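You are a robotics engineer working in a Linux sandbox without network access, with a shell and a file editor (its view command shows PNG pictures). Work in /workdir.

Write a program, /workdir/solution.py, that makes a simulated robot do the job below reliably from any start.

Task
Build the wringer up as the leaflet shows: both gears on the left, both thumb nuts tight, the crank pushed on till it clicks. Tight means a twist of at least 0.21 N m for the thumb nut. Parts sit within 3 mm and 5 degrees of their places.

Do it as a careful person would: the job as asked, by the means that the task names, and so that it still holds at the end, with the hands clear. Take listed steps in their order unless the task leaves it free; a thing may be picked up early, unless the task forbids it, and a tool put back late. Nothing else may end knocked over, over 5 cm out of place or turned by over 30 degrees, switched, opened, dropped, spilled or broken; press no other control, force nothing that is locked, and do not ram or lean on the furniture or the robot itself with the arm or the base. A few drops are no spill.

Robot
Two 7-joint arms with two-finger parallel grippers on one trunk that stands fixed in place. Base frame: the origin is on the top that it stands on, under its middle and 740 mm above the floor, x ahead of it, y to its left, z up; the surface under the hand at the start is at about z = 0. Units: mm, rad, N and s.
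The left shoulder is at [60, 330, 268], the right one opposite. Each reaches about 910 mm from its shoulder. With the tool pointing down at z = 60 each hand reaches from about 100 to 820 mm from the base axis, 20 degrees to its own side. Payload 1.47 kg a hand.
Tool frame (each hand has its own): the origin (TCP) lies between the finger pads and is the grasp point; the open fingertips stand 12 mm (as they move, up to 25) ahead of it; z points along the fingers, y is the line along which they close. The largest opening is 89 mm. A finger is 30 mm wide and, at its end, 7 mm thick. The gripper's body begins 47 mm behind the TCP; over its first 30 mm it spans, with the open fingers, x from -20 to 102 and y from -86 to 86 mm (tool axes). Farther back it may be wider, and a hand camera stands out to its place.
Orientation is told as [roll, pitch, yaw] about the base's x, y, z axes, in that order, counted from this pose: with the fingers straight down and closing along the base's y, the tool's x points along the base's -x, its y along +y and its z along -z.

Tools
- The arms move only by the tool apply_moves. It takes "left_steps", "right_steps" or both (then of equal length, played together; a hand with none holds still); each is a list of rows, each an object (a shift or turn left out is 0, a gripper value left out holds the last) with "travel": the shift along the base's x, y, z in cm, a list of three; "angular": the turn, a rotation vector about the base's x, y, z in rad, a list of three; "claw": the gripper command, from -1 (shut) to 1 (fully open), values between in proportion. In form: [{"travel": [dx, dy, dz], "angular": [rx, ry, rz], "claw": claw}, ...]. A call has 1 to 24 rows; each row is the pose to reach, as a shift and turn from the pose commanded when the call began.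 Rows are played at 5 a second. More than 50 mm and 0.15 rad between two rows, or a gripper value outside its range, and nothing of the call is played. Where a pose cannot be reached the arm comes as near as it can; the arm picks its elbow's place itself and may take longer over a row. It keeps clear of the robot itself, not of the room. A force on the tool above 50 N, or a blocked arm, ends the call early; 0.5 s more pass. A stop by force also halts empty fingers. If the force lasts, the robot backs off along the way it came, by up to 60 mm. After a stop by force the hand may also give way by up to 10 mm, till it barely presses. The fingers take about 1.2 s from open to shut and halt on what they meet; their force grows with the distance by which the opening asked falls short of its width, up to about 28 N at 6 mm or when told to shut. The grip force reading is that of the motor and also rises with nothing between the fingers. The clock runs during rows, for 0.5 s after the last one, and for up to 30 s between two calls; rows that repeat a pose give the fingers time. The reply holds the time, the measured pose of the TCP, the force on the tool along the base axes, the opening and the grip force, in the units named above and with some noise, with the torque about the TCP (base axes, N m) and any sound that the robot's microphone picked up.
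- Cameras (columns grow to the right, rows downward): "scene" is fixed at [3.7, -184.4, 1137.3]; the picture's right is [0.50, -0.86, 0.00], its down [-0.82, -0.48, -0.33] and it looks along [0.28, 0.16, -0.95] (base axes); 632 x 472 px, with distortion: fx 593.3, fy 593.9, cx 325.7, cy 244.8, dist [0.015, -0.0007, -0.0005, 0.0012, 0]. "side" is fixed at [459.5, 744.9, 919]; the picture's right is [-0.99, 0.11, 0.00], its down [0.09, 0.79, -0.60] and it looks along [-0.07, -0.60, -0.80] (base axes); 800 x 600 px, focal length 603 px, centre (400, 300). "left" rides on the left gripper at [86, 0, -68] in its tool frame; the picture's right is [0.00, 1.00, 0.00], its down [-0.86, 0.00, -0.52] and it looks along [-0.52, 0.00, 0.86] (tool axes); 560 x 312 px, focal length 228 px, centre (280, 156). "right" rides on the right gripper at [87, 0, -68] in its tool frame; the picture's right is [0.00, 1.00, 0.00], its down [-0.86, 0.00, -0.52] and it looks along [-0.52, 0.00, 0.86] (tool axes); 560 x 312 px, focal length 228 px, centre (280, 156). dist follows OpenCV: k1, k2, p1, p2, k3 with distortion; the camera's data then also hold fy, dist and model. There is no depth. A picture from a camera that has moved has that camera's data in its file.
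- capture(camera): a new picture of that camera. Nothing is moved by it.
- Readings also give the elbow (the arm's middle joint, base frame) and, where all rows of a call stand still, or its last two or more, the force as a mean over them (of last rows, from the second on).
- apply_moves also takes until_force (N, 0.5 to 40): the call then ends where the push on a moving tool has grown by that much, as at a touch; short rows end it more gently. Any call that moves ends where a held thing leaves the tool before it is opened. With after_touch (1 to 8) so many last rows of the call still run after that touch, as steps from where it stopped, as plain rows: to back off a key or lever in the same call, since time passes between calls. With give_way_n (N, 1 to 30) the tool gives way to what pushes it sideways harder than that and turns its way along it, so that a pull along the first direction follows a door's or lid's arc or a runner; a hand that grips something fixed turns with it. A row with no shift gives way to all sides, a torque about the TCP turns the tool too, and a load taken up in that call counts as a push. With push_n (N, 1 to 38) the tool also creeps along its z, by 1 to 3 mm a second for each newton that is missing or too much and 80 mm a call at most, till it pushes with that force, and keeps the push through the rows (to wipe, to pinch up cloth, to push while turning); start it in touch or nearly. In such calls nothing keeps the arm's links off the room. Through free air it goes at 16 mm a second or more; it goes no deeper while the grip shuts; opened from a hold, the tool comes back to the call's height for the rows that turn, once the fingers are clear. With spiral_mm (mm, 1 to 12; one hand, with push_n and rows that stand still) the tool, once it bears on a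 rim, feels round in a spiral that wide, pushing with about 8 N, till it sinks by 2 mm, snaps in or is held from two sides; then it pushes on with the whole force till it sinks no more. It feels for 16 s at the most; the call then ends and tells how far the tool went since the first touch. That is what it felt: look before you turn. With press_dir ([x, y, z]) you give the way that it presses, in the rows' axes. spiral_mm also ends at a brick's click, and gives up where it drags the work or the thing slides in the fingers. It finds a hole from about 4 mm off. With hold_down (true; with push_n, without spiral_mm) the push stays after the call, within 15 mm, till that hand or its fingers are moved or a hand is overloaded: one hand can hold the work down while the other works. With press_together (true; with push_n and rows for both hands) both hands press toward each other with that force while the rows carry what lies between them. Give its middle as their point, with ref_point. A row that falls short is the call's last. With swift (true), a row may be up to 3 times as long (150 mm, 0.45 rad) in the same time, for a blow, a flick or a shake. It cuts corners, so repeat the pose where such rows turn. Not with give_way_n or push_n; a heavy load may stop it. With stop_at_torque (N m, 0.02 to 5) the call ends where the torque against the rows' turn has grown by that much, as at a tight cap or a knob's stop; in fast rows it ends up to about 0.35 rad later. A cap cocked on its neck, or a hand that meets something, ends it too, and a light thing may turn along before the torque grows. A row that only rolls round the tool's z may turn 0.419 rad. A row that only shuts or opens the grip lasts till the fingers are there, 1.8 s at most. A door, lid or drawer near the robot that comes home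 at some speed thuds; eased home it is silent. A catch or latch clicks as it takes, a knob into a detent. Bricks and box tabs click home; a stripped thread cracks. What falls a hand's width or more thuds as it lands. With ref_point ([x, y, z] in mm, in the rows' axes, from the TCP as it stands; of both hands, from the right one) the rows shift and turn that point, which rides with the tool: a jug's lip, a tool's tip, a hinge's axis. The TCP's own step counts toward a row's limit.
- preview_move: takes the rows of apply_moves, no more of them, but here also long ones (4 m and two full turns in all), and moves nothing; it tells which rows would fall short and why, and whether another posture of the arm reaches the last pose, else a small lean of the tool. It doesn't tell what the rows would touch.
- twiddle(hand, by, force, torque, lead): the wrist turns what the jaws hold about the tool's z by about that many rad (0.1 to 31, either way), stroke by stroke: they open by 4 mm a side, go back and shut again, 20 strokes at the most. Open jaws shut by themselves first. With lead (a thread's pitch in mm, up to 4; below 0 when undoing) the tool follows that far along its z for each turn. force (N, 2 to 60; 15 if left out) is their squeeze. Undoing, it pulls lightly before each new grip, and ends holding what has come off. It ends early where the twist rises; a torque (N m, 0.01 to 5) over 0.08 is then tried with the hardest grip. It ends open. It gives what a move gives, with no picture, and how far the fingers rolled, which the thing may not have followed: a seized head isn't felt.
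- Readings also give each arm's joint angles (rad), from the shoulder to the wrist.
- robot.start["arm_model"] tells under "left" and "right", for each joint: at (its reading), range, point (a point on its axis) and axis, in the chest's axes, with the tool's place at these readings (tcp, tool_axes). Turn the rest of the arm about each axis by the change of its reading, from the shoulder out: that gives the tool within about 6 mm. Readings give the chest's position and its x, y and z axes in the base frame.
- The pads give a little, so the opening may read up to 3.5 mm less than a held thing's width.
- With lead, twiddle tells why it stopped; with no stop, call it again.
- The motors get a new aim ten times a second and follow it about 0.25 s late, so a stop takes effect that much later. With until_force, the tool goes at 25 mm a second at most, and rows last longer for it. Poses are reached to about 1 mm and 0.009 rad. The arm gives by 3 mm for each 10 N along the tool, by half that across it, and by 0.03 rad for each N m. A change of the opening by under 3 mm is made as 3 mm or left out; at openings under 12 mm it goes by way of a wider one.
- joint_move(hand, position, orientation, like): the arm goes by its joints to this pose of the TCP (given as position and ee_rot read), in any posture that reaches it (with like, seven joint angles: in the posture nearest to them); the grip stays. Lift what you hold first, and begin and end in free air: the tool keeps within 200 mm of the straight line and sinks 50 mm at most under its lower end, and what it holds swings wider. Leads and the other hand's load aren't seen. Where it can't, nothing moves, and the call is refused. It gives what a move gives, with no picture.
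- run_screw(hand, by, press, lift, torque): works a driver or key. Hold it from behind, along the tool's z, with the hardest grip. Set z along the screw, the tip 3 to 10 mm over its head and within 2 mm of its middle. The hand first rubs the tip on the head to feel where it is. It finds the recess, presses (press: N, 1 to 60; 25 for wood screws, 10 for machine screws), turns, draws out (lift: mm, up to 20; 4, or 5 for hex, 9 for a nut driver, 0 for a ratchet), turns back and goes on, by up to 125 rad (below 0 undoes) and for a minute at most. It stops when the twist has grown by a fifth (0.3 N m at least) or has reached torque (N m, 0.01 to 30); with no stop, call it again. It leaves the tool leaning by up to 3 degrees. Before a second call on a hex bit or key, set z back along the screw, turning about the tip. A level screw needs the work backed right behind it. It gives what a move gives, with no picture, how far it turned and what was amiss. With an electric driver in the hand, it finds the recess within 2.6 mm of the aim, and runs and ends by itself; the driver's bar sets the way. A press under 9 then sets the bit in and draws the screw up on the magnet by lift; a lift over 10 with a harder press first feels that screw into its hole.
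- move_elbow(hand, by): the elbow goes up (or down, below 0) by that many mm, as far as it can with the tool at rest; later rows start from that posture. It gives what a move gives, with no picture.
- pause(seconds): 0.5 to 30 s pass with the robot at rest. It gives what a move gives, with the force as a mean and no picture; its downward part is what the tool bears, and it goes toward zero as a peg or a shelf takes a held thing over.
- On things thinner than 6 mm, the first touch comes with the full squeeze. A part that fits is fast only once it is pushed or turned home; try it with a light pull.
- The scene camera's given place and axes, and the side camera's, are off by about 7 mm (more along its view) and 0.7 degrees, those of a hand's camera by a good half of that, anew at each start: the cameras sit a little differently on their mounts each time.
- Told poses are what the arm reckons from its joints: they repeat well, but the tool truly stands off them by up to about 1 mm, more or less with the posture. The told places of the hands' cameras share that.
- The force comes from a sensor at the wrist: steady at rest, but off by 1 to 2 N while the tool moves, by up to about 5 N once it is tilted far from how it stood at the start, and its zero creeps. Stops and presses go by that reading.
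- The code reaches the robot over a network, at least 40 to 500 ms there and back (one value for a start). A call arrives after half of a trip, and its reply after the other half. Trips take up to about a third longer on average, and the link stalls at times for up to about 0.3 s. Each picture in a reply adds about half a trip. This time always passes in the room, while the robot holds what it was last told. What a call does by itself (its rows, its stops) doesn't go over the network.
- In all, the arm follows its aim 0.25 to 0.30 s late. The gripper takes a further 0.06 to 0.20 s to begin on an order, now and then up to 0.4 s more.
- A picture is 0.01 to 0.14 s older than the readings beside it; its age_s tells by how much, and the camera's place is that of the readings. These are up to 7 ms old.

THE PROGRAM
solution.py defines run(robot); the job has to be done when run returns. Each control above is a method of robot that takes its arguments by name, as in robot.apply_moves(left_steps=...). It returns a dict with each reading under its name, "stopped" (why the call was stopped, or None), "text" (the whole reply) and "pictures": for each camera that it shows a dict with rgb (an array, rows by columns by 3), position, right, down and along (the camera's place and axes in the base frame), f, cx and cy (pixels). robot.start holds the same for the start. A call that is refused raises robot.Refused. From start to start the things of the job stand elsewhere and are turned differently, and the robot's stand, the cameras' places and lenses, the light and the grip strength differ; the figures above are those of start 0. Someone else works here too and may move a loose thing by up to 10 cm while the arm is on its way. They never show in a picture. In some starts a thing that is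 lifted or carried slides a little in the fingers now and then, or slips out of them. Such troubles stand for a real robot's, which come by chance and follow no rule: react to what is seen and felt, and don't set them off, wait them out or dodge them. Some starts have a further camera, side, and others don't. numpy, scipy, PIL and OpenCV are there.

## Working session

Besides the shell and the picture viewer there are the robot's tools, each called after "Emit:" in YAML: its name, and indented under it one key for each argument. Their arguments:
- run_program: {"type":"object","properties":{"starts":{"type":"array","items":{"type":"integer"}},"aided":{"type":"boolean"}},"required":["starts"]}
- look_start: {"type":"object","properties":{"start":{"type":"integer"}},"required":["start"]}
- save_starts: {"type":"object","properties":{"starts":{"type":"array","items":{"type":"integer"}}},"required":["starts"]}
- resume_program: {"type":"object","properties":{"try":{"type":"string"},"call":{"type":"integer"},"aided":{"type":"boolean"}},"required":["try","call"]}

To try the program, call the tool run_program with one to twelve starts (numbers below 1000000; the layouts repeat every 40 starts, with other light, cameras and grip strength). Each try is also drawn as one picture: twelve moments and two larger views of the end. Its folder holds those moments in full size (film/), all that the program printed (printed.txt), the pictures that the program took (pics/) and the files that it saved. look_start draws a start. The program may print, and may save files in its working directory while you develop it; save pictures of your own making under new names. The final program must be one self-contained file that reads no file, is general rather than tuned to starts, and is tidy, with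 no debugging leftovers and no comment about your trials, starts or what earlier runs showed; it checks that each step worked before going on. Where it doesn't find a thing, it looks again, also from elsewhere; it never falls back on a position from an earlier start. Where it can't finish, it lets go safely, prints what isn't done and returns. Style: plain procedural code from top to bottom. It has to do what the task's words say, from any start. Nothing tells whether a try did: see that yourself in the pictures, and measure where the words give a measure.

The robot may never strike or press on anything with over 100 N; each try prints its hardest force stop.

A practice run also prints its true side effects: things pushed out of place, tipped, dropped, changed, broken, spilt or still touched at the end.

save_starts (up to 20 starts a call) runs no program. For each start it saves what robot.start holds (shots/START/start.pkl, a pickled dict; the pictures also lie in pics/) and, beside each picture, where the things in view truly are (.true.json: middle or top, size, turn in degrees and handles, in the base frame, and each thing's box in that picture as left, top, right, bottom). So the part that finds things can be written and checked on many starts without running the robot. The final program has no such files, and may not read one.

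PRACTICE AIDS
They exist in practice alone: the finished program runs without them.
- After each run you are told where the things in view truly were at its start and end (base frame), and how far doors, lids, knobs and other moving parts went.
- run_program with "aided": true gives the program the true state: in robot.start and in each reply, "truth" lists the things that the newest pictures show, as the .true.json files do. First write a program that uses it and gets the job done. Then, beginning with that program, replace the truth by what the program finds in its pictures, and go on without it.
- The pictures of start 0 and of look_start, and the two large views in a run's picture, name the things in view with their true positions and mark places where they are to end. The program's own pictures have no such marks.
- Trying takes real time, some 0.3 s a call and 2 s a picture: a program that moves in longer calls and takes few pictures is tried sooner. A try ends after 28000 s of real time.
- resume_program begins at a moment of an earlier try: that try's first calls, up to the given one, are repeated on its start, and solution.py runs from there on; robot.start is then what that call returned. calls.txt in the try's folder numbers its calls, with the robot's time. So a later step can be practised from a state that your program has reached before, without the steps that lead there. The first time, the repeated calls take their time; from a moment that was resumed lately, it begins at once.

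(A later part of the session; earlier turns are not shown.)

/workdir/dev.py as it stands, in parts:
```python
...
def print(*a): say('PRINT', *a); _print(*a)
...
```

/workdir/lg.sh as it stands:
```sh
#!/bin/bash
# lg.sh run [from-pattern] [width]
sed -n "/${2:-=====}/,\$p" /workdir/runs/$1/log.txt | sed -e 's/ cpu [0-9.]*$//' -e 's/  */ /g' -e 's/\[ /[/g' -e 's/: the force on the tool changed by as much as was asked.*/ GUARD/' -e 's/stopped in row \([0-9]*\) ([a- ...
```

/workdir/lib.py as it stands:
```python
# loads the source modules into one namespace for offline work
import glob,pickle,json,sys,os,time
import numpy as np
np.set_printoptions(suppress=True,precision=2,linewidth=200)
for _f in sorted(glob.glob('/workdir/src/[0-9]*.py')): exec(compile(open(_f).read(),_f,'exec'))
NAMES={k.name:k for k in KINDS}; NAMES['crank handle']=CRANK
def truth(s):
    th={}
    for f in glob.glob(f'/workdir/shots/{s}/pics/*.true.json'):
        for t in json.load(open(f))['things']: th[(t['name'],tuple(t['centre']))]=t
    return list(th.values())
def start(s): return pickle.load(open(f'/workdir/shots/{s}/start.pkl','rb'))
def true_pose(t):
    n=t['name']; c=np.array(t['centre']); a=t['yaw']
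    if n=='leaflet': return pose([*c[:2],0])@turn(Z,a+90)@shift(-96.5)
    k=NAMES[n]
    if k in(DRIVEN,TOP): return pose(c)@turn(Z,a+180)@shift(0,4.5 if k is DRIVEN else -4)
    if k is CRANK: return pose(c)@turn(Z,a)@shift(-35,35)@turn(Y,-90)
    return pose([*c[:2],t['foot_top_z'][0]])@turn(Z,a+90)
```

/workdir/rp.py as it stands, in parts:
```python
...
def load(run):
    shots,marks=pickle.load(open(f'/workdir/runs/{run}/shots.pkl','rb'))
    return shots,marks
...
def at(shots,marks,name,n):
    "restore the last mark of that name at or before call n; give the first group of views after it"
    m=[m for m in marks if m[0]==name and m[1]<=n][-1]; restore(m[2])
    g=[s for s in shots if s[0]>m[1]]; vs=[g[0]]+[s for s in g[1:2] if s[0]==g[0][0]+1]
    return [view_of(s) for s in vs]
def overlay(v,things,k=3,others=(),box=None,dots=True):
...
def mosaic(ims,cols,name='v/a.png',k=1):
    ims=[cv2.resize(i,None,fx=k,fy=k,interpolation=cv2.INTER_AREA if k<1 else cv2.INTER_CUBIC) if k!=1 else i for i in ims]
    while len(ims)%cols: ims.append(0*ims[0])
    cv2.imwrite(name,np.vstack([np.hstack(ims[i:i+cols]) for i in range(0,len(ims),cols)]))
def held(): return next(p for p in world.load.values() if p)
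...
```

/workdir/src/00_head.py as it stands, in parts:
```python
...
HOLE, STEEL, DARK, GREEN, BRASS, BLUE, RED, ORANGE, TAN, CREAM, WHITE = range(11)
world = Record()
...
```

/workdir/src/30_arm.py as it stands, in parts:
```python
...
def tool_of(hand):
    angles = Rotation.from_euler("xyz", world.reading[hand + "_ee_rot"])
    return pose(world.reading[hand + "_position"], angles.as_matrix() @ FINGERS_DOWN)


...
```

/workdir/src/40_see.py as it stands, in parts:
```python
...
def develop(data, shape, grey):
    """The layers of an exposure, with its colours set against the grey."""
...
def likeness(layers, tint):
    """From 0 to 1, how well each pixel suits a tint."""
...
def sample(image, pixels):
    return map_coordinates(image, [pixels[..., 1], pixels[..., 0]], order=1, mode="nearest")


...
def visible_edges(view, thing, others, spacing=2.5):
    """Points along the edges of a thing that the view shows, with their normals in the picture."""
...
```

Emit:
run_program:
  starts: [182,190,161,162,164,166,170,172,176,181,193,195]

```text
start 182: the program ran to its end; ended at 1767 s after 891 calls; force stops 0; side effects: none; picture: runs/031_start182/film.png
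truly, at the start (base frame, mm): drip pan middle [384.0, -268.0, 10.0], turned 83.0 degrees; bearing fork middle [292.0, -145.0, 25.0], turned 76.0 degrees; bearing fork middle [229.0, -171.0, 25.0], turned -120.0 degrees; driven roller middle [199.0, 361.0, 30.0], turned -180.0 degrees; top roller middle [273.0, 369.0, 30.0], turned -180.0 degrees; pressure block middle [145.0, -246.0, 11.0], turned -67.0 degrees; pressure block middle [152.0, -53.0, 11.0], turned 104.0 degrees; pressure spring middle [150.0, 156.0, 9.0], turned -160.0 degrees; pressure spring middle [200.0, -266.0, 9.0], turned 46.0 degrees; top bar middle [480.0, -285.0, 17.0], turned -90.0 degrees; feed board middle [346.0, 370.0, 16.0], turned -96.0 degrees; feed board middle [432.0, 375.0, 16.0], turned -90.0 degrees; thumb nut middle [256.0, -313.0, 7.0], turned 62.0 degrees; thumb nut middle [187.0, -362.0, 7.0], turned -152.0 degrees; crank handle middle [572.0, 369.0, 12.0], turned 15.0 degrees; leaflet middle [571.0, 89.0, 133.0], turned -91.0 degrees
truly, at the end (base frame, mm): drip pan middle [290.0, 51.0, 20.0], turned 90.0 degrees; bearing fork middle [290.0, 160.0, 101.0], turned 90.0 degrees; bearing fork middle [290.0, -60.0, 101.0], turned -90.0 degrees; driven roller middle [291.0, 45.0, 88.0], turned 0.0 degrees; top roller middle [291.0, 54.0, 124.0], turned -180.0 degrees; pressure block middle [290.0, -60.0, 141.0], turned -90.0 degrees; pressure block middle [290.0, 160.0, 141.0], turned 90.0 degrees; pressure spring middle [289.0, 160.0, 150.0], turned 167.0 degrees; pressure spring middle [289.0, -60.0, 150.0], turned 107.0 degrees; top bar middle [290.0, 51.0, 166.0], turned -90.0 degrees; feed board middle [348.0, 49.0, 92.0], turned -90.0 degrees; feed board middle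 [232.0, 50.0, 92.0], turned -90.0 degrees; thumb nut middle [310.0, 160.0, 178.0], turned 87.0 degrees; thumb nut middle [310.0, -60.0, 178.0], turned -164.0 degrees; crank handle middle [291.0, -112.0, 54.0], turned 6.0 degrees; milk hopper middle [395.0, 745.0, 34.0], turned -90.0 degrees

start 190: the program ran to its end; ended at 2117 s after 950 calls; force stops 0; side effects: none; picture: runs/031_start190/film.png
truly, at the start (base frame, mm): drip pan middle [346.0, -230.0, 10.0], turned 92.0 degrees; bearing fork middle [95.0, 56.0, 25.0], turned 18.0 degrees; bearing fork middle [35.0, -215.0, 25.0], turned 6.0 degrees; driven roller middle [199.0, 411.0, 30.0], turned -180.0 degrees; top roller middle [273.0, 419.0, 30.0], turned -180.0 degrees; pressure block middle [97.0, -41.0, 11.0], turned -71.0 degrees; pressure block middle [420.0, -254.0, 11.0], turned -14.0 degrees; pressure spring middle [230.0, -290.0, 9.0], turned -67.0 degrees; pressure spring middle [333.0, -383.0, 9.0], turned 178.0 degrees; top bar middle [480.0, -235.0, 17.0], turned -90.0 degrees; feed board middle [358.0, 419.0, 16.0], turned -88.0 degrees; feed board middle [434.0, 435.0, 16.0], turned -88.0 degrees; thumb nut middle [211.0, -234.0, 7.0], turned -63.0 degrees; thumb nut middle [141.0, -247.0, 7.0], turned 74.0 degrees; crank handle middle [540.0, 439.0, 12.0], turned 17.0 degrees; leaflet middle [581.0, 143.0, 133.0], turned -88.0 degrees
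truly, at the end (base frame, mm): drip pan middle [290.0, 100.0, 20.0], turned 90.0 degrees; bearing fork middle [290.0, -10.0, 101.0], turned 90.0 degrees; bearing fork middle [290.0, 210.0, 101.0], turned -90.0 degrees; driven roller middle [291.0, 95.0, 88.0], turned 0.0 degrees; top roller middle [290.0, 104.0, 124.0], turned 0.0 degrees; pressure block middle [290.0, -10.0, 141.0], turned -90.0 degrees; pressure block middle [289.0, 210.0, 141.0], turned 90.0 degrees; pressure spring middle [289.0, 210.0, 151.0], turned -7.0 degrees; pressure spring middle [289.0, -11.0, 150.0], turned 178.0 degrees; top bar middle [291.0, 101.0, 166.0], turned -90.0 degrees; feed board middle [348.0, 99.0, 92.0], turned -90.0 degrees; feed board middle [232.0, 100.0, 92.0], turned -90.0 degrees; thumb nut middle [310.0, 210.0, 178.0], turned -35.0 degrees; thumb nut middle [310.0, -10.0, 178.0], turned 81.0 degrees; crank handle middle [291.0, -62.0, 54.0], turned 1.0 degrees; milk hopper middle [395.0, 795.0, 34.0], turned -90.0 degrees

start 161: the program ran to its end; ended at 1808 s after 884 calls; force stops 0; side effects: none; picture: runs/031_start161/film.png
truly, at the start (base frame, mm): drip pan middle [435.0, -283.0, 10.0], turned -95.0 degrees; bearing fork middle [221.0, -76.0, 25.0], turned -14.0 degrees; bearing fork middle [280.0, -399.0, 25.0], turned 26.0 degrees; driven roller middle [249.0, 361.0, 30.0], turned -180.0 degrees; top roller middle [323.0, 369.0, 30.0], turned -180.0 degrees; pressure block middle [205.0, 70.0, 11.0], turned 72.0 degrees; pressure block middle [67.0, -142.0, 11.0], turned -105.0 degrees; pressure spring middle [436.0, -51.0, 9.0], turned -40.0 degrees; pressure spring middle [447.0, 94.0, 9.0], turned -45.0 degrees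; top bar middle [530.0, -285.0, 17.0], turned -90.0 degrees; feed board middle [396.0, 373.0, 16.0], turned -95.0 degrees; feed board middle [479.0, 383.0, 16.0], turned -90.0 degrees; thumb nut middle [209.0, -162.0, 7.0], turned -147.0 degrees; thumb nut middle [253.0, -232.0, 7.0], turned -114.0 degrees; crank handle middle [625.0, 365.0, 12.0], turned -9.0 degrees; leaflet middle [631.0, 70.0, 133.0], turned -91.0 degrees
truly, at the end (base frame, mm): drip pan middle [341.0, 50.0, 20.0], turned -90.0 degrees; bearing fork middle [340.0, 159.0, 101.0], turned 90.0 degrees; bearing fork middle [340.0, -60.0, 101.0], turned 90.0 degrees; driven roller middle [341.0, 46.0, 88.0], turned 180.0 degrees; top roller middle [341.0, 54.0, 124.0], turned 180.0 degrees; pressure block middle [340.0, 159.0, 141.0], turned 90.0 degrees; pressure block middle [340.0, -61.0, 141.0], turned -90.0 degrees; pressure spring middle [338.0, -60.0, 150.0], turned -101.0 degrees; pressure spring middle [338.0, 159.0, 150.0], turned -113.0 degrees; top bar middle [341.0, 51.0, 166.0], turned -90.0 degrees; feed board middle [397.0, 49.0, 92.0], turned -90.0 degrees; feed board middle [282.0, 50.0, 92.0], turned -90.0 degrees; thumb nut middle [360.0, 160.0, 178.0], turned -124.0 degrees; thumb nut middle [360.0, -60.0, 178.0], turned -125.0 degrees; crank handle middle [341.0, -111.0, 54.0], turned 0.0 degrees; milk hopper middle [445.0, 745.0, 34.0], turned -90.0 degrees
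left spring: the pressure spring was not caught

start 162: the program ran to its end; ended at 1741 s after 884 calls; force stops 0; side effects: none; picture: runs/031_start162/film.png
truly, at the start (base frame, mm): drip pan middle [409.0, -206.0, 10.0], turned -105.0 degrees; bearing fork middle [286.0, -222.0, 25.0], turned 20.0 degrees; bearing fork middle [152.0, -87.0, 25.0], turned 163.0 degrees; driven roller middle [249.0, 361.0, 30.0], turned -180.0 degrees; top roller middle [323.0, 369.0, 30.0], turned -180.0 degrees; pressure block middle [264.0, -319.0, 11.0], turned -180.0 degrees; pressure block middle [397.0, -414.0, 11.0], turned 176.0 degrees; pressure spring middle [204.0, -100.0, 9.0], turned 23.0 degrees; pressure spring middle [153.0, -214.0, 9.0], turned 11.0 degrees; top bar middle [529.0, -283.0, 17.0], turned -93.0 degrees; feed board middle [413.0, 371.0, 16.0], turned -91.0 degrees; feed board middle [492.0, 379.0, 16.0], turned -92.0 degrees; thumb nut middle [400.0, -344.0, 7.0], turned 37.0 degrees; thumb nut middle [281.0, -388.0, 7.0], turned 70.0 degrees; crank handle middle [647.0, 361.0, 12.0], turned -4.0 degrees; leaflet middle [636.0, 80.0, 133.0], turned -88.0 degrees
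truly, at the end (base frame, mm): drip pan middle [340.0, 51.0, 20.0], turned -90.0 degrees; bearing fork middle [340.0, 159.0, 101.0], turned 90.0 degrees; bearing fork middle [340.0, -60.0, 101.0], turned -90.0 degrees; driven roller middle [341.0, 45.0, 88.0], turned -180.0 degrees; top roller middle [340.0, 53.0, 124.0], turned 0.0 degrees; pressure block middle [339.0, 159.0, 141.0], turned -90.0 degrees; pressure block middle [339.0, -61.0, 141.0], turned -90.0 degrees; pressure spring middle [339.0, -60.0, 151.0], turned 54.0 degrees; pressure spring middle [338.0, 159.0, 151.0], turned 102.0 degrees; top bar middle [340.0, 51.0, 166.0], turned -90.0 degrees; feed board middle [282.0, 50.0, 92.0], turned -90.0 degrees; feed board middle [398.0, 50.0, 92.0], turned -90.0 degrees; thumb nut middle [360.0, 160.0, 178.0], turned 91.0 degrees; thumb nut middle [360.0, -60.0, 178.0], turned 91.0 degrees; crank handle middle [341.0, -112.0, 54.0], turned 2.0 degrees; milk hopper middle [445.0, 745.0, 34.0], turned -90.0 degrees

start 164: the program ran to its end; ended at 1967 s after 1004 calls; force stops 0; side effects: none; picture: runs/031_start164/film.png
truly, at the start (base frame, mm): drip pan middle [369.0, -536.0, 10.0], turned -89.0 degrees; bearing fork middle [194.0, -255.0, 25.0], turned -178.0 degrees; bearing fork middle [46.0, -634.0, 25.0], turned 109.0 degrees; driven roller middle [249.0, 61.0, 30.0], turned -180.0 degrees; top roller middle [323.0, 69.0, 30.0], turned -180.0 degrees; pressure block middle [334.0, -678.0, 11.0], turned -43.0 degrees; pressure block middle [252.0, -643.0, 11.0], turned -43.0 degrees; pressure spring middle [224.0, -409.0, 9.0], turned -146.0 degrees; pressure spring middle [459.0, -243.0, 9.0], turned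 -115.0 degrees; top bar middle [532.0, -590.0, 17.0], turned -90.0 degrees; feed board middle [388.0, 38.0, 16.0], turned -91.0 degrees; feed board middle [479.0, 67.0, 16.0], turned -90.0 degrees; thumb nut middle [160.0, -631.0, 7.0], turned 31.0 degrees; thumb nut middle [471.0, -583.0, 7.0], turned 23.0 degrees; crank handle middle [575.0, 136.0, 12.0], turned -5.0 degrees
truly, at the end (base frame, mm): drip pan middle [341.0, -250.0, 20.0], turned -90.0 degrees; bearing fork middle [340.0, -141.0, 101.0], turned -90.0 degrees; bearing fork middle [341.0, -361.0, 101.0], turned -90.0 degrees; driven roller middle [341.0, -255.0, 88.0], turned 0.0 degrees; top roller middle [341.0, -247.0, 124.0], turned 180.0 degrees; pressure block middle [340.0, -141.0, 141.0], turned 90.0 degrees; pressure block middle [340.0, -361.0, 141.0], turned 90.0 degrees; pressure spring middle [339.0, -361.0, 151.0], turned -86.0 degrees; pressure spring middle [339.0, -141.0, 151.0], turned -114.0 degrees; top bar middle [340.0, -249.0, 166.0], turned -90.0 degrees; feed board middle [283.0, -251.0, 92.0], turned -90.0 degrees; feed board middle [397.0, -250.0, 92.0], turned -90.0 degrees; thumb nut middle [360.0, -360.0, 178.0], turned 79.0 degrees; thumb nut middle [360.0, -140.0, 178.0], turned 51.0 degrees; crank handle middle [341.0, -412.0, 54.0], turned 1.0 degrees; cream spout middle [449.0, 621.0, 24.0], turned -20.0 degrees
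right pressure block: the pressure block does not lie as it was seen
crank: the crank left the right hand
crank: the crank left the right hand
crank: the crank was not caught
crank: the crank does not lie as it was seen
crank: the crank does not lie as it was seen

start 166: the program ran to its end; ended at 3115 s after 1364 calls; force stops 0; side effects: none; picture: runs/031_start166/film.png
truly, at the start (base frame, mm): drip pan middle [398.0, -254.0, 10.0], turned -90.0 degrees; bearing fork middle [377.0, -114.0, 25.0], turned -100.0 degrees; bearing fork middle [436.0, -119.0, 25.0], turned -137.0 degrees; driven roller middle [249.0, 361.0, 30.0], turned -180.0 degrees; top roller middle [323.0, 369.0, 30.0], turned -180.0 degrees; pressure block middle [187.0, -368.0, 11.0], turned 80.0 degrees; pressure block middle [261.0, -309.0, 11.0], turned -175.0 degrees; pressure spring middle [180.0, -187.0, 9.0], turned -166.0 degrees; pressure spring middle [395.0, -433.0, 9.0], turned 29.0 degrees; top bar middle [532.0, -284.0, 17.0], turned -84.0 degrees; feed board middle [388.0, 376.0, 16.0], turned -88.0 degrees; feed board middle [482.0, 375.0, 16.0], turned -90.0 degrees; thumb nut middle [174.0, -129.0, 7.0], turned -160.0 degrees; thumb nut middle [288.0, -175.0, 7.0], turned 105.0 degrees; crank handle middle [601.0, 356.0, 12.0], turned 20.0 degrees; leaflet middle [649.0, 70.0, 133.0], turned -90.0 degrees
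truly, at the end (base frame, mm): 
left pressure block: the pressure block left the left hand
right spring: the pressure spring left the right hand
near feed board: the feed board left the left hand
near feed board: the feed board left the left hand
far feed board: the feed board left the left hand
far feed board: the far feed board is not seen in the fingers
far feed board: the far feed board is not seen in the fingers
far feed board: the far feed board is not seen in the fingers
far feed board: the far feed board is not seen in the fingers
far feed board: the feed board left the right hand
far feed board: the far feed board is not seen in the fingers
far feed board: the far feed board is not seen in the fingers
far feed board: the feed board left the right hand

start 170: the program ran to its end; ended at 2206 s after 1049 calls; force stops 0; side effects: none; picture: runs/031_start170/film.png
truly, at the start (base frame, mm): drip pan middle [402.0, -302.0, 10.0], turned -80.0 degrees; bearing fork middle [458.0, -114.0, 25.0], turned 146.0 degrees; bearing fork middle [163.0, -83.0, 25.0], turned -36.0 degrees; driven roller middle [249.0, 261.0, 30.0], turned -180.0 degrees; top roller middle [323.0, 269.0, 30.0], turned -180.0 degrees; pressure block middle [219.0, -352.0, 11.0], turned 80.0 degrees; pressure block middle [279.0, -411.0, 11.0], turned 22.0 degrees; pressure spring middle [275.0, -462.0, 9.0], turned 9.0 degrees; pressure spring middle [67.0, -427.0, 9.0], turned -18.0 degrees; top bar middle [530.0, -385.0, 17.0], turned -90.0 degrees; feed board middle [397.0, 282.0, 16.0], turned -89.0 degrees; feed board middle [478.0, 266.0, 16.0], turned -95.0 degrees; thumb nut middle [242.0, -265.0, 7.0], turned -96.0 degrees; thumb nut middle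 [415.0, -485.0, 7.0], turned 118.0 degrees; crank handle middle [589.0, 292.0, 12.0], turned -25.0 degrees; leaflet middle [642.0, -23.0, 133.0], turned -88.0 degrees
truly, at the end (base frame, mm): drip pan middle [340.0, -50.0, 20.0], turned -90.0 degrees; bearing fork middle [340.0, 60.0, 101.0], turned 90.0 degrees; bearing fork middle [341.0, -159.0, 101.0], turned -90.0 degrees; driven roller middle [341.0, -53.0, 88.0], turned -180.0 degrees; top roller middle [341.0, -45.0, 124.0], turned -180.0 degrees; pressure block middle [339.0, 60.0, 141.0], turned 90.0 degrees; pressure block middle [340.0, -160.0, 141.0], turned 90.0 degrees; pressure spring middle [339.0, 60.0, 150.0], turned 38.0 degrees; pressure spring middle [339.0, -160.0, 150.0], turned 40.0 degrees; top bar middle [340.0, -49.0, 166.0], turned -90.0 degrees; feed board middle [282.0, -50.0, 92.0], turned -90.0 degrees; feed board middle [397.0, -50.0, 92.0], turned -90.0 degrees; thumb nut middle [360.0, 60.0, 178.0], turned -70.0 degrees; thumb nut middle [360.0, -160.0, 178.0], turned 163.0 degrees; crank handle middle [341.0, -210.0, 54.0], turned 2.0 degrees; milk hopper middle [445.0, 645.0, 34.0], turned -90.0 degrees
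right spring: the pressure spring left the right hand
right spring: the pressure spring does not lie as it was seen
right spring: the pressure spring left the left hand

start 172: the program ran to its end; ended at 2067 s after 892 calls; force stops 0; side effects: none; picture: runs/031_start172/film.png
truly, at the start (base frame, mm): drip pan middle [415.0, -318.0, 10.0], turned -76.0 degrees; bearing fork middle [209.0, 64.0, 25.0], turned 27.0 degrees; bearing fork middle [435.0, -114.0, 25.0], turned 7.0 degrees; driven roller middle [249.0, 361.0, 30.0], turned -180.0 degrees; top roller middle [323.0, 369.0, 30.0], turned -180.0 degrees; pressure block middle [342.0, -181.0, 11.0], turned 58.0 degrees; pressure block middle [218.0, -291.0, 11.0], turned 144.0 degrees; pressure spring middle [627.0, -285.0, 9.0], turned -149.0 degrees; pressure spring middle [504.0, -107.0, 9.0], turned -87.0 degrees; top bar middle [532.0, -293.0, 17.0], turned -86.0 degrees; feed board middle [410.0, 376.0, 16.0], turned -90.0 degrees; feed board middle [482.0, 375.0, 16.0], turned -90.0 degrees; thumb nut middle [268.0, -304.0, 7.0], turned -84.0 degrees; thumb nut middle [117.0, -249.0, 7.0], turned 98.0 degrees; crank handle middle [570.0, 434.0, 12.0], turned -12.0 degrees; leaflet middle [640.0, 99.0, 133.0], turned -90.0 degrees
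truly, at the end (base frame, mm): drip pan middle [340.0, 51.0, 20.0], turned -90.0 degrees; bearing fork middle [340.0, -60.0, 101.0], turned -90.0 degrees; bearing fork middle [340.0, 160.0, 101.0], turned 90.0 degrees; driven roller middle [341.0, 45.0, 88.0], turned -180.0 degrees; top roller middle [340.0, 54.0, 124.0], turned 0.0 degrees; pressure block middle [339.0, 160.0, 141.0], turned 90.0 degrees; pressure block middle [340.0, -60.0, 141.0], turned 90.0 degrees; pressure spring middle [339.0, -60.0, 151.0], turned -147.0 degrees; pressure spring middle [339.0, 160.0, 151.0], turned -59.0 degrees; top bar middle [341.0, 51.0, 166.0], turned -90.0 degrees; feed board middle [283.0, 50.0, 92.0], turned -90.0 degrees; feed board middle [397.0, 50.0, 92.0], turned -90.0 degrees; thumb nut middle [360.0, 160.0, 178.0], turned -60.0 degrees; thumb nut middle [360.0, -60.0, 177.0], turned 112.0 degrees; crank handle middle [341.0, -111.0, 54.0], turned 179.0 degrees; milk hopper middle [445.0, 745.0, 34.0], turned -90.0 degrees
left spring: the pressure spring does not lie as it was seen

start 176: the program ran to its end; ended at 2041 s after 1016 calls; force stops 0; side effects: none; picture: runs/031_start176/film.png
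truly, at the start (base frame, mm): drip pan middle [416.0, -279.0, 10.0], turned -87.0 degrees; bearing fork middle [144.0, -246.0, 25.0], turned 131.0 degrees; bearing fork middle [288.0, -190.0, 25.0], turned -10.0 degrees; driven roller middle [249.0, 361.0, 30.0], turned -180.0 degrees; top roller middle [323.0, 369.0, 30.0], turned -180.0 degrees; pressure block middle [142.0, -396.0, 11.0], turned 37.0 degrees; pressure block middle [121.0, -96.0, 11.0], turned -91.0 degrees; pressure spring middle [321.0, -263.0, 9.0], turned 148.0 degrees; pressure spring middle [441.0, -111.0, 9.0], turned 7.0 degrees; top bar middle [529.0, -285.0, 17.0], turned -92.0 degrees; feed board middle [401.0, 336.0, 16.0], turned -81.0 degrees; feed board middle [490.0, 294.0, 15.0], turned -95.0 degrees; thumb nut middle [275.0, -345.0, 7.0], turned 149.0 degrees; thumb nut middle [216.0, -388.0, 7.0], turned -38.0 degrees; crank handle middle [638.0, 383.0, 12.0], turned -29.0 degrees; leaflet middle [643.0, 64.0, 133.0], turned -89.0 degrees
truly, at the end (base frame, mm): drip pan middle [340.0, 51.0, 20.0], turned -90.0 degrees; bearing fork middle [341.0, -60.0, 101.0], turned 90.0 degrees; bearing fork middle [340.0, 160.0, 101.0], turned 90.0 degrees; driven roller middle [341.0, 45.0, 88.0], turned -180.0 degrees; top roller middle [340.0, 54.0, 124.0], turned -180.0 degrees; pressure block middle [340.0, -60.0, 141.0], turned 90.0 degrees; pressure block middle [339.0, 160.0, 141.0], turned -90.0 degrees; pressure spring middle [338.0, -61.0, 150.0], turned -157.0 degrees; pressure spring middle [338.0, 159.0, 150.0], turned 68.0 degrees; top bar middle [340.0, 51.0, 166.0], turned -90.0 degrees; feed board middle [282.0, 49.0, 92.0], turned -90.0 degrees; feed board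 middle [397.0, 50.0, 92.0], turned -90.0 degrees; thumb nut middle [360.0, 160.0, 178.0], turned 178.0 degrees; thumb nut middle [360.0, -60.0, 178.0], turned -48.0 degrees; crank handle middle [341.0, -111.0, 54.0], turned 1.0 degrees; milk hopper middle [445.0, 745.0, 34.0], turned -90.0 degrees
crank: no way was found to bring the crank to its place
crank: the crank does not lie as it was seen
crank: the crank does not lie as it was seen

start 181: the program ran to its end; ended at 1855 s after 888 calls; force stops 0; side effects: none; picture: runs/031_start181/film.png
truly, at the start (base frame, mm): drip pan middle [419.0, -415.0, 10.0], turned -79.0 degrees; bearing fork middle [214.0, -83.0, 25.0], turned 107.0 degrees; bearing fork middle [259.0, -464.0, 25.0], turned 59.0 degrees; driven roller middle [249.0, 261.0, 30.0], turned -180.0 degrees; top roller middle [323.0, 269.0, 30.0], turned -180.0 degrees; pressure block middle [105.0, -433.0, 11.0], turned -93.0 degrees; pressure block middle [276.0, -281.0, 11.0], turned 92.0 degrees; pressure spring middle [323.0, -503.0, 9.0], turned -88.0 degrees; pressure spring middle [105.0, -171.0, 9.0], turned -128.0 degrees; top bar middle [530.0, -385.0, 17.0], turned -90.0 degrees; feed board middle [396.0, 281.0, 16.0], turned -95.0 degrees; feed board middle [482.0, 275.0, 16.0], turned -90.0 degrees; thumb nut middle [323.0, -382.0, 7.0], turned -100.0 degrees; thumb nut middle [241.0, -335.0, 7.0], turned 134.0 degrees; crank handle middle [604.0, 274.0, 12.0], turned 4.0 degrees; leaflet middle [631.0, -17.0, 133.0], turned -94.0 degrees
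truly, at the end (base frame, mm): drip pan middle [341.0, -49.0, 20.0], turned -90.0 degrees; bearing fork middle [340.0, -160.0, 101.0], turned 90.0 degrees; driven roller middle [340.0, -54.0, 88.0], turned -180.0 degrees; top roller middle [340.0, -47.0, 124.0], turned -180.0 degrees; pressure block middle [340.0, -160.0, 141.0], turned -90.0 degrees; pressure block middle [339.0, 60.0, 141.0], turned 90.0 degrees; pressure spring middle [338.0, -160.0, 150.0], turned -59.0 degrees; pressure spring middle [338.0, 60.0, 150.0], turned -68.0 degrees; top bar middle [340.0, -49.0, 166.0], turned -90.0 degrees; feed board middle [397.0, -50.0, 92.0], turned -90.0 degrees; feed board middle [282.0, -49.0, 92.0], turned -90.0 degrees; thumb nut middle [360.0, -160.0, 178.0], turned -85.0 degrees; thumb nut middle [360.0, 60.0, 178.0], turned -173.0 degrees; crank handle middle [341.0, -211.0, 54.0], turned 1.0 degrees; milk hopper middle [445.0, 645.0, 34.0], turned -90.0 degrees; float chamber middle [275.0, 625.0, 18.0], turned -90.0 degrees

start 193: the program ran to its end; ended at 1996 s after 868 calls; force stops 0; side effects: none; picture: runs/031_start193/film.png
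truly, at the start (base frame, mm): drip pan middle [350.0, -412.0, 10.0], turned 175.0 degrees; bearing fork middle [219.0, 16.0, 25.0], turned 117.0 degrees; bearing fork middle [144.0, -97.0, 25.0], turned 11.0 degrees; driven roller middle [249.0, 261.0, 30.0], turned -180.0 degrees; top roller middle [323.0, 269.0, 30.0], turned -180.0 degrees; pressure block middle [225.0, -256.0, 11.0], turned -160.0 degrees; pressure block middle [324.0, -300.0, 11.0], turned -141.0 degrees; pressure spring middle [462.0, -99.0, 9.0], turned 43.0 degrees; pressure spring middle [340.0, -225.0, 9.0], turned -10.0 degrees; top bar middle [530.0, -395.0, 17.0], turned -92.0 degrees; feed board middle [394.0, 316.0, 16.0], turned -92.0 degrees; feed board middle [504.0, 285.0, 16.0], turned -86.0 degrees; thumb nut middle [200.0, -324.0, 7.0], turned -32.0 degrees; thumb nut middle [119.0, -419.0, 7.0], turned -179.0 degrees; crank handle middle [618.0, 271.0, 12.0], turned -22.0 degrees; leaflet middle [649.0, -30.0, 133.0], turned -90.0 degrees
truly, at the end (base frame, mm): drip pan middle [340.0, -50.0, 20.0], turned -90.0 degrees; bearing fork middle [341.0, -160.0, 101.0], turned 90.0 degrees; driven roller middle [341.0, -54.0, 88.0], turned -180.0 degrees; top roller middle [341.0, -46.0, 124.0], turned -180.0 degrees; pressure block middle [339.0, 60.0, 141.0], turned -90.0 degrees; pressure block middle [340.0, -160.0, 141.0], turned -90.0 degrees; pressure spring middle [338.0, 60.0, 150.0], turned 43.0 degrees; pressure spring middle [339.0, -160.0, 150.0], turned 23.0 degrees; top bar middle [341.0, -49.0, 166.0], turned -90.0 degrees; feed board middle [397.0, -50.0, 92.0], turned -90.0 degrees; feed board middle [282.0, -49.0, 92.0], turned -90.0 degrees; thumb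 nut middle [360.0, 60.0, 178.0], turned 53.0 degrees; thumb nut middle [360.0, -160.0, 178.0], turned 171.0 degrees; crank handle middle [341.0, -211.0, 54.0], turned 1.0 degrees; milk hopper middle [445.0, 645.0, 34.0], turned -90.0 degrees; float chamber middle [275.0, 625.0, 18.0], turned -90.0 degrees

start 195: the program ran to its end; ended at 1986 s after 863 calls; force stops 0; side effects: none; picture: runs/031_start195/film.png
truly, at the start (base frame, mm): drip pan middle [372.0, -192.0, 10.0], turned -93.0 degrees; bearing fork middle [118.0, 176.0, 25.0], turned -8.0 degrees; bearing fork middle [91.0, -196.0, 25.0], turned 148.0 degrees; driven roller middle [199.0, 411.0, 30.0], turned -180.0 degrees; top roller middle [273.0, 419.0, 30.0], turned -180.0 degrees; pressure block middle [401.0, -34.0, 11.0], turned -90.0 degrees; pressure block middle [421.0, -321.0, 11.0], turned 175.0 degrees; pressure spring middle [393.0, 56.0, 9.0], turned -120.0 degrees; pressure spring middle [168.0, 62.0, 9.0], turned 102.0 degrees; top bar middle [480.0, -235.0, 17.0], turned -90.0 degrees; feed board middle [350.0, 421.0, 16.0], turned -89.0 degrees; feed board middle [440.0, 397.0, 16.0], turned -97.0 degrees; thumb nut middle [224.0, -127.0, 7.0], turned 130.0 degrees; thumb nut middle [256.0, -375.0, 7.0], turned -171.0 degrees; crank handle middle [587.0, 411.0, 12.0], turned 16.0 degrees; leaflet middle [599.0, 117.0, 133.0], turned -90.0 degrees
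truly, at the end (base frame, mm): drip pan middle [290.0, 100.0, 20.0], turned -90.0 degrees; bearing fork middle [290.0, 210.0, 101.0], turned -90.0 degrees; bearing fork middle [290.0, -10.0, 101.0], turned 90.0 degrees; driven roller middle [291.0, 95.0, 88.0], turned 0.0 degrees; top roller middle [290.0, 104.0, 124.0], turned 0.0 degrees; pressure block middle [289.0, 210.0, 141.0], turned -90.0 degrees; pressure block middle [290.0, -10.0, 141.0], turned -90.0 degrees; pressure spring middle [289.0, 209.0, 151.0], turned -115.0 degrees; pressure spring middle [289.0, -10.0, 150.0], turned 41.0 degrees; top bar middle [290.0, 100.0, 166.0], turned -90.0 degrees; feed board middle [347.0, 100.0, 92.0], turned -90.0 degrees; feed board middle [232.0, 100.0, 92.0], turned -90.0 degrees; thumb nut middle [310.0, 210.0, 178.0], turned 143.0 degrees; thumb nut middle [310.0, -10.0, 178.0], turned -152.0 degrees; crank handle middle [291.0, -62.0, 54.0], turned 1.0 degrees; milk hopper middle [395.0, 795.0, 34.0], turned -90.0 degrees
solution.py:2234: RuntimeWarning: invalid value encountered in arccos
  _wrap('pick_up', lambda r, m, p, plan: f'{p.kind.name} {plan.hand} sup {p.support:.2f} moved {(p.pose - m)[:3, 3]} width {p.width} cost {plan.cost:.1f} lean {np.degrees(np.arccos(-plan.path[0][2, 2])):.0f}', lambda p, plan: p.pose)
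```

View /workdir/runs/031_start166/film.png

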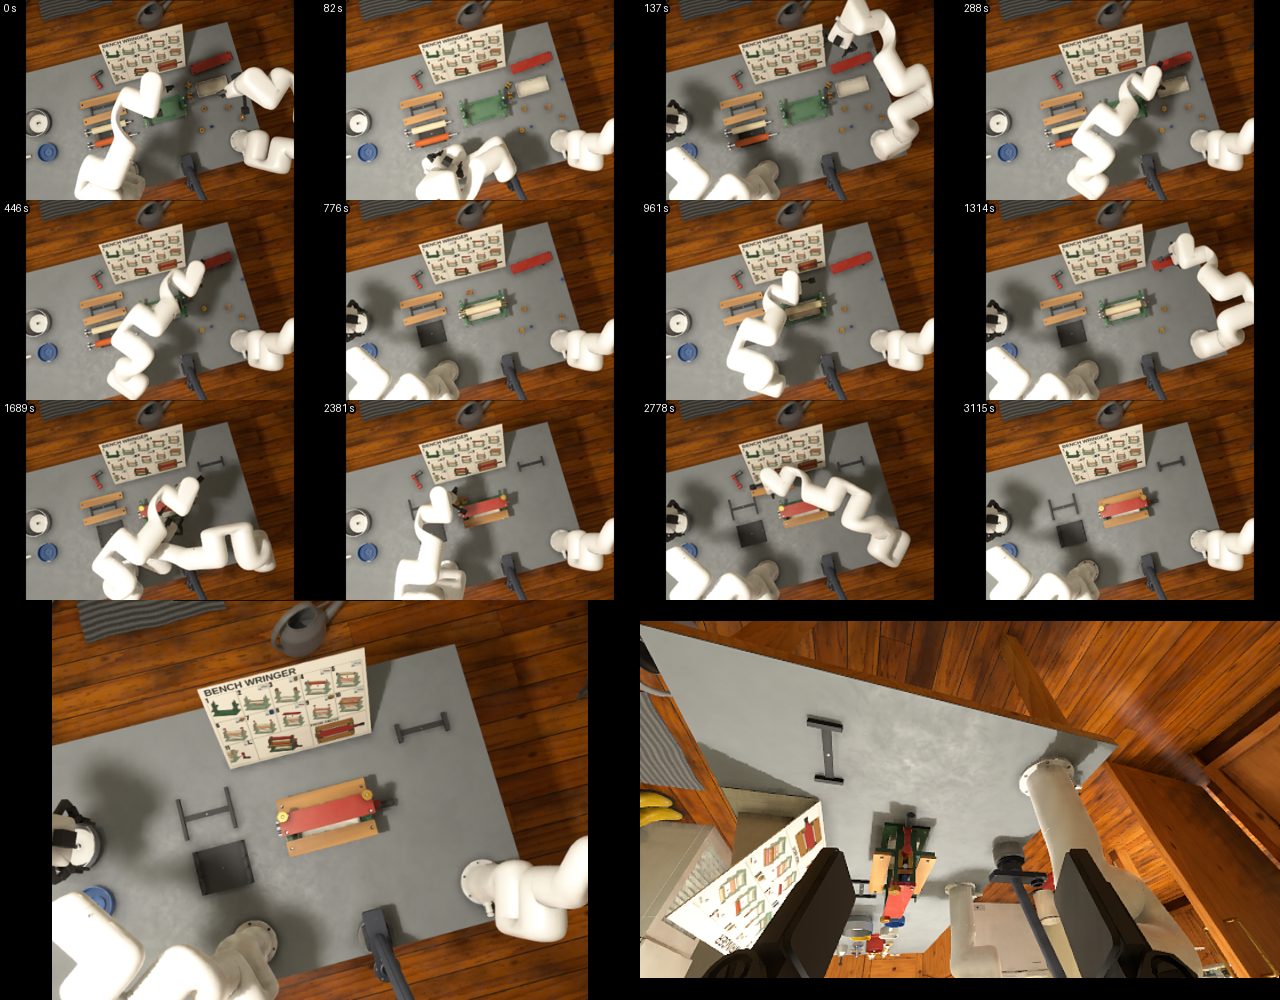

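```bash
cd /workdir && ./lg.sh 031_start166 "===== far feed" 190 | grep -v "route none" | cut -c1-170
```

```text
[864 2055] ===== far feed board
[872 2070] examine 0.98 [-0.3 0.9 -0.4]
[877 2080] pick_up feed board left sup 0.98 moved [-0. -0. 1.4] width 42.2 cost 0.4 lean 0
[880 2084] joint_move left [455.4, 244.4, 160.3] [0.6, 0.4, -0.4] 9.6 | heard: thud / stopped (left hand): the held thing left the tool; the commanded pose is now the mea
[880 2085] PRINT far feed board: the feed board left the left hand
[880 2085] ===== far feed board
[887 2096] identify 1 views at [430. 245.4 0. ]: feed board 0.99 [429.6 246.8 12.1] up [-0. 0. 1.]
[893 2109] identify 2 views at [430. 245.4 0. ]: feed board 0.96 [430.3 245.3 12.1] up [-0.1 0.1 1. ]
[893 2109] find_again feed board
[900 2121] examine 0.99 [-0.1 -0.5 0.1]
[905 2131] pick_up feed board right sup 0.99 moved [-0.4 0.5 -0.1] width 42.2 cost 0.3 lean 4
[910 2146] post_watcher ['left', 'right'] cam [-101. -196. 326.]
[913 2147] mg 2 sup 0.02 change [0.1 -0. -0.4 -0.1 -0.1 0.3] at [83.7 -0.1 155.8 0.1 24.4 0.4] 
[913 2147] PRINT far feed board: the far feed board is not seen in the fingers
[920 2164] am right [429.0, 245.0, 34.4] [0.4, -0.2, 0.3] 42.2 | row 7 GUARD
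[927 2178] identify 1 views at [428.8 246.3 0. ]: feed board 0.99 [429. 246. 9.3] up [-0. 0. 1.]
[932 2192] identify 2 views at [428.8 246.3 0. ]: feed board 0.96 [429.4 245.4 11.3] up [-0. 0. 1.]
[932 2192] put_down feed board at [431.4 244.1 33.7]
[932 2192] ===== far feed board
[941 2214] examine 0.99 [0.1 -0.6 -0.1]
[946 2224] pick_up feed board right sup 0.99 moved [-0.4 -0.2 0.7] width 42.2 cost 0.3 lean 4
[951 2239] post_watcher ['left', 'right'] cam [-101. -195. 326.]
[954 2240] mg 2 sup 0.01 change [0.6 0.1 0. 0.3 -0.2 0.3] at [84.5 0.2 155.4 0.2 24.3 0.1] 
[954 2240] PRINT far feed board: the far feed board is not seen in the fingers
[961 2258] am right [428.9, 243.6, 32.4] [0.9, -0.3, 1.0] 42.2 | row 7 GUARD
[968 2273] identify 1 views at [429. 244.7 0. ]: feed board 0.98 [428.9 246.6 9.2] up [0. 0. 1.]
[973 2284] identify 2 views at [429. 244.7 0. ]: feed board 0.94 [429. 245.2 12. ] up [-0. 0.1 1. ]
[973 2284] put_down feed board at [430.4 244.4 32.9]
[973 2284] ===== far feed board
[982 2304] examine 0.99 [-0.2 -0.4 0.2]
[987 2315] pick_up feed board right sup 0.99 moved [0.1 0.2 -0.1] width 42.2 cost 0.2 lean 3
[992 2328] post_watcher ['left', 'right'] cam [-100. -195. 327.]
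[995 2330] mg 2 sup 0.05 change [0.7 -0.6 1.1 -1.4 -0.3 0.1] at [85.2 -0.3 157.4 -1.3 24.2 0.4] 
[995 2330] PRINT far feed board: the far feed board is not seen in the fingers
[1003 2348] am right [428.0, 244.9, 31.4] [0.5, -0.3, 1.1] 42.2 | row 7 GUARD
[1010 2364] identify 1 views at [428.5 246.2 0. ]: feed board 0.96 [427.6 249.7 9.1] up [0. 0. 1.]
[1015 2376] identify 2 views at [428.5 246.2 0. ]: feed board 0.95 [428.2 249. 11.7] up [-0.1 0. 1. ]
[1015 2376] put_down feed board at [429.2 243.9 33.6]
[1015 2376] ===== far feed board
[1024 2398] examine 0.99 [-0.2 -0.8 0.4]
[1029 2408] pick_up feed board right sup 0.99 moved [-0.3 0.1 0.2] width 42.2 cost 0.3 lean 4
[1034 2423] post_watcher ['left', 'right'] cam [-99. -198. 327.]
[1037 2424] mg 2 sup 0.09 change [0.2 -0.4 1.5 -1.1 -0.1 0.6] at [84.7 0.3 158.9 -1. 24.5 0.8] 
[1037 2424] PRINT far feed board: the far feed board is not seen in the fingers
[1044 2441] am right [429.1, 247.0, 32.1] [0.4, -1.2, 1.6] 42.2 | row 7 GUARD
[1051 2455] identify 1 views at [429.1 248.1 0. ]: feed board 0.96 [429.7 248.5 11.7] up [-0. 0. 1.]
[1056 2467] identify 2 views at [429.1 248.1 0. ]: feed board 0.96 [429.9 248.6 10.7] up [-0. 0. 1.]
[1056 2467] put_down feed board at [429.3 247.9 33.3]
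[1056 2467] ===== far feed board
[1065 2489] examine 0.99 [0. -0.9 0.2]
[1070 2498] am right [433.4, 246.1, 117.4] [0.6, -0.1, -0.4] 10.7 | row 5: the held thing left the tool; the commanded pose is now the measured one
[1070 2500] PRINT far feed board: the feed board left the right hand
[1070 2500] ===== far feed board
[1077 2510] identify 1 views at [437.5 247.9 0. ]: feed board 0.98 [436.4 248.2 11.5] up [0. -0. 1.]
[1082 2521] identify 2 views at [437.5 247.9 0. ]: feed board 0.99 [436. 246.2 12.9] up [0. -0.1 1. ]
[1082 2521] find_again feed board
[1091 2540] examine 0.99 [-0.1 -0.5 0.1]
[1096 2549] pick_up feed board right sup 0.99 moved [0. 1.4 -0.8] width 42.2 cost 0.2 lean 4
[1101 2564] post_watcher ['left', 'right'] cam [-108. -197. 325.]
[1104 2565] mg 2 sup 0.01 change [-0. 0.4 -0.5 0.9 -0.1 0.3] at [82.9 0.6 154.7 0.7 24.3 0. ] 
[1104 2565] PRINT far feed board: the far feed board is not seen in the fingers
[1118 2595] identify 1 views at [435.1 247.5 0. ]: feed board 0.97 [435.5 249.3 9.7] up [0. -0. 1.]
[1123 2609] identify 2 views at [435.1 247.5 0. ]: feed board 0.96 [435.5 248.1 12.2] up [0.1 -0.1 1. ]
[1123 2609] put_down feed board at [436.2 244.9 34.5]
[1123 2609] ===== far feed board
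[1132 2629] examine 0.99 [-0.1 -0.2 -0.1]
[1137 2639] pick_up feed board right sup 0.99 moved [0.1 0.4 0. ] width 42.2 cost 0.3 lean 4
[1142 2654] post_watcher ['left', 'right'] cam [-107. -199. 326.]
[1145 2655] mg 2 sup 0.01 change [-0.1 0.3 -0.4 0.7 -0.1 0.2] at [82.9 0.9 155.7 0.9 24.6 0.2] 
[1145 2655] PRINT far feed board: the far feed board is not seen in the fingers
[1159 2687] identify 1 views at [434.4 248.7 0. ]: feed board 0.98 [434.9 249. 11.7] up [0. -0. 1.]
[1164 2700] identify 2 views at [434.4 248.7 0. ]: feed board 0.96 [434.9 248.5 11.7] up [0.1 -0.1 1. ]
[1164 2700] put_down feed board at [436.4 246.7 33.8]
[1164 2700] ===== far feed board
[1173 2722] examine 0.99 [0.1 -0.1 0.1]
[1178 2732] pick_up feed board right sup 0.99 moved [-0.2 -0.3 0.4] width 42.2 cost 0.3 lean 4
[1179 2732] joint_move right [449.5, 178.5, 136.9] [1.0, -0.4, 0.2] 11.1 | stopped (right hand): the held thing left the tool; the commanded pose is now the measured one
[1179 2734] PRINT far feed board: the feed board left the right hand
[1179 2734] ===== far feed board
[1186 2746] identify 1 views at [500. 187.9 0. ]: feed board 0.95 [500. 190.6 7.6] up [0. 0. 1.]
[1191 2757] identify 2 views at [500. 187.9 0. ]: feed board 0.98 [500. 188.6 10.8] up [-0. 0. 1.]
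[1191 2757] find_again feed board
[1200 2777] examine 0.97 [-0.1 -1. 0.2]
[1205 2788] pick_up feed board right sup 0.97 moved [-0. 0.6 -0.4] width 42.2 cost 0.2 lean 3
[1210 2801] post_watcher ['left', 'right'] cam [-171. -139. 328.]
[1213 2802] mg 2 sup 0.98 change [0.4 -0.8 -0.1 -0. -0.1 -0.1] at [84.1 -0.9 156.4 -0. 24.5 0.1] 
[1218 2810] mg 2 sup 0.99 change [-0.4 0.4 -0.9 0. 0.5 0. ] at [60.3 -0.2 105.9 0. 24.9 0.1] 
[1220 2814] insert at [57.1 -0.4 97.1 -0.1 24.4 -0.1] F [1.5, -0.4, -0.6]
[1226 2821] inspect [-0.6 -0.3 -0.6 -0.1 -0.5 -0. ] sup 0.94 
[1226 2821] ===== crank
[1226 2821] plan_relay True
[1235 2845] examine 0.90 [-0.5 -0.1 -0. ]
[1240 2856] pick_up crank left sup 0.90 moved [-1.6 0.6 -0. ] width 24.1 cost 0.8 lean 20
[1246 2867] am left [560.8, 373.3, 31.2] [0.0, 0.1, 1.0] 24.1 | row 7 GUARD
[1253 2882] identify 1 views at [595.6 355.6 0. ]: crank 0.87 [595.3 355.1 11.9] up [1. 0. -0.]
[1256 2888] identify 2 views at [595.6 355.6 0. ]: crank 0.76 [595.2 354.2 12.1] up [1. 0. -0.]
[1256 2888] put_down crank at [560.3 373.1 30.8]
[1256 2888] plan_relay True
[1263 2912] examine 0.79 [0.2 -0. -0. ]
[1268 2921] pick_up crank left sup 0.79 moved [-1.1 -0.3 -0. ] width 23.7 cost 0.7 lean 20
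[1274 2935] am left [489.7, 269.7, 55.3] [-0.1, 0.3, 0.6] 23.7 | row 6 GUARD
[1281 2950] identify 1 views at [455. 250.6 0. ]: crank 0.60 [456.6 249.9 34.8] up [0. -1. -0.]
[1287 2962] identify 2 views at [455. 250.6 0. ]: crank 0.80 [455.8 249.2 34.5] up [-0. -1. 0.]
[1287 2962] put_down crank at [489.8 269.2 57.5]
[1296 2988] examine 0.89 [0.3 0.1 0. ]
[1301 2998] pick_up crank right sup 0.89 moved [0.6 0.4 0. ] width 23.7 cost 2.1 lean 28
[1316 3026] post_watcher ['left', 'right'] cam [-376. -385. 169.]
[1319 3028] mg 2 sup 0.82 change [-0.2 -0.1 1.2 1.2 0.1 -0.3] at [0.2 -194.8 89.3 1.1 -0.2 -0.3] 
[1324 3035] mg 2 sup 0.75 change [0. 0.1 0.4 0.3 0.2 0.3] at [0.5 -149.8 89. 0.4 0.3 0.1] 
[1326 3040] insert at [-0.2 -130.9 88.1 -0.1 0.5 0.1] F [0.5, -1.3, -0.4]
[1327 3040] am right [341.4, -100.4, 96.9] [-3.5, -27.8, 2.1] 23.7 | heard: snap
[1337 3059] crank_offset [-0.8 0. ]
[1342 3066] inspect [1. -0.7 0.1 -0.2 0.1 0.2] sup 0.81 
[1353 3089] TILTS end left []
[1362 3107] TILTS end right []
[1364 3115] END real 3000
```

```bash
cd /workdir && cat > t_x.py <<'EOF'
from rp import *
shots,marks=load('031_start166')
ims=[]
for n in (911,1211):
    vs=at(shots,marks,'measure_grip',n); p=held(); p.pose=tool_of(p.hand)@p.grip
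    ims+=[overlay(v,[p],2,[world.frame]) for v in vs]
    for v in vs:
        e=visible_edges(v,p,[world.frame]); L=develop(*v.exposure); px=(e.pixels-3*e.normal)[e.contour]
        print(n,v.hand,v.exposure[2],len(px),np.median([sample(L.hsv[...,c],px) for c in range(3)],1),sample(likeness(L,TAN),px).mean(),np.median([sample(v.rgb[...,c],px) for c in range(3)],1))
mosaic(ims,2,k=0.7)
EOF
python3 t_x.py
```

```text
911 left (np.float32(166.5224), np.float32(155.54135), np.float32(144.60278)) 211 [41.18  0.02  0.84] 0.098355815 [139. 123. 114.]
911 right (np.float32(169.0527), np.float32(168.99187), np.float32(158.54446)) 200 [32.43  0.56  0.99] 0.59868604 [165.  145.   77.5]
1211 left (np.float32(165.8731), np.float32(154.91953), np.float32(144.01627)) 211 [31.04  0.62  1.16] 0.99869746 [191. 125.  61.]
1211 right (np.float32(193.05508), np.float32(193.23157), np.float32(183.11867)) 200 [32.23  0.6   1.19] 0.86891997 [228.  163.   81.5]
```

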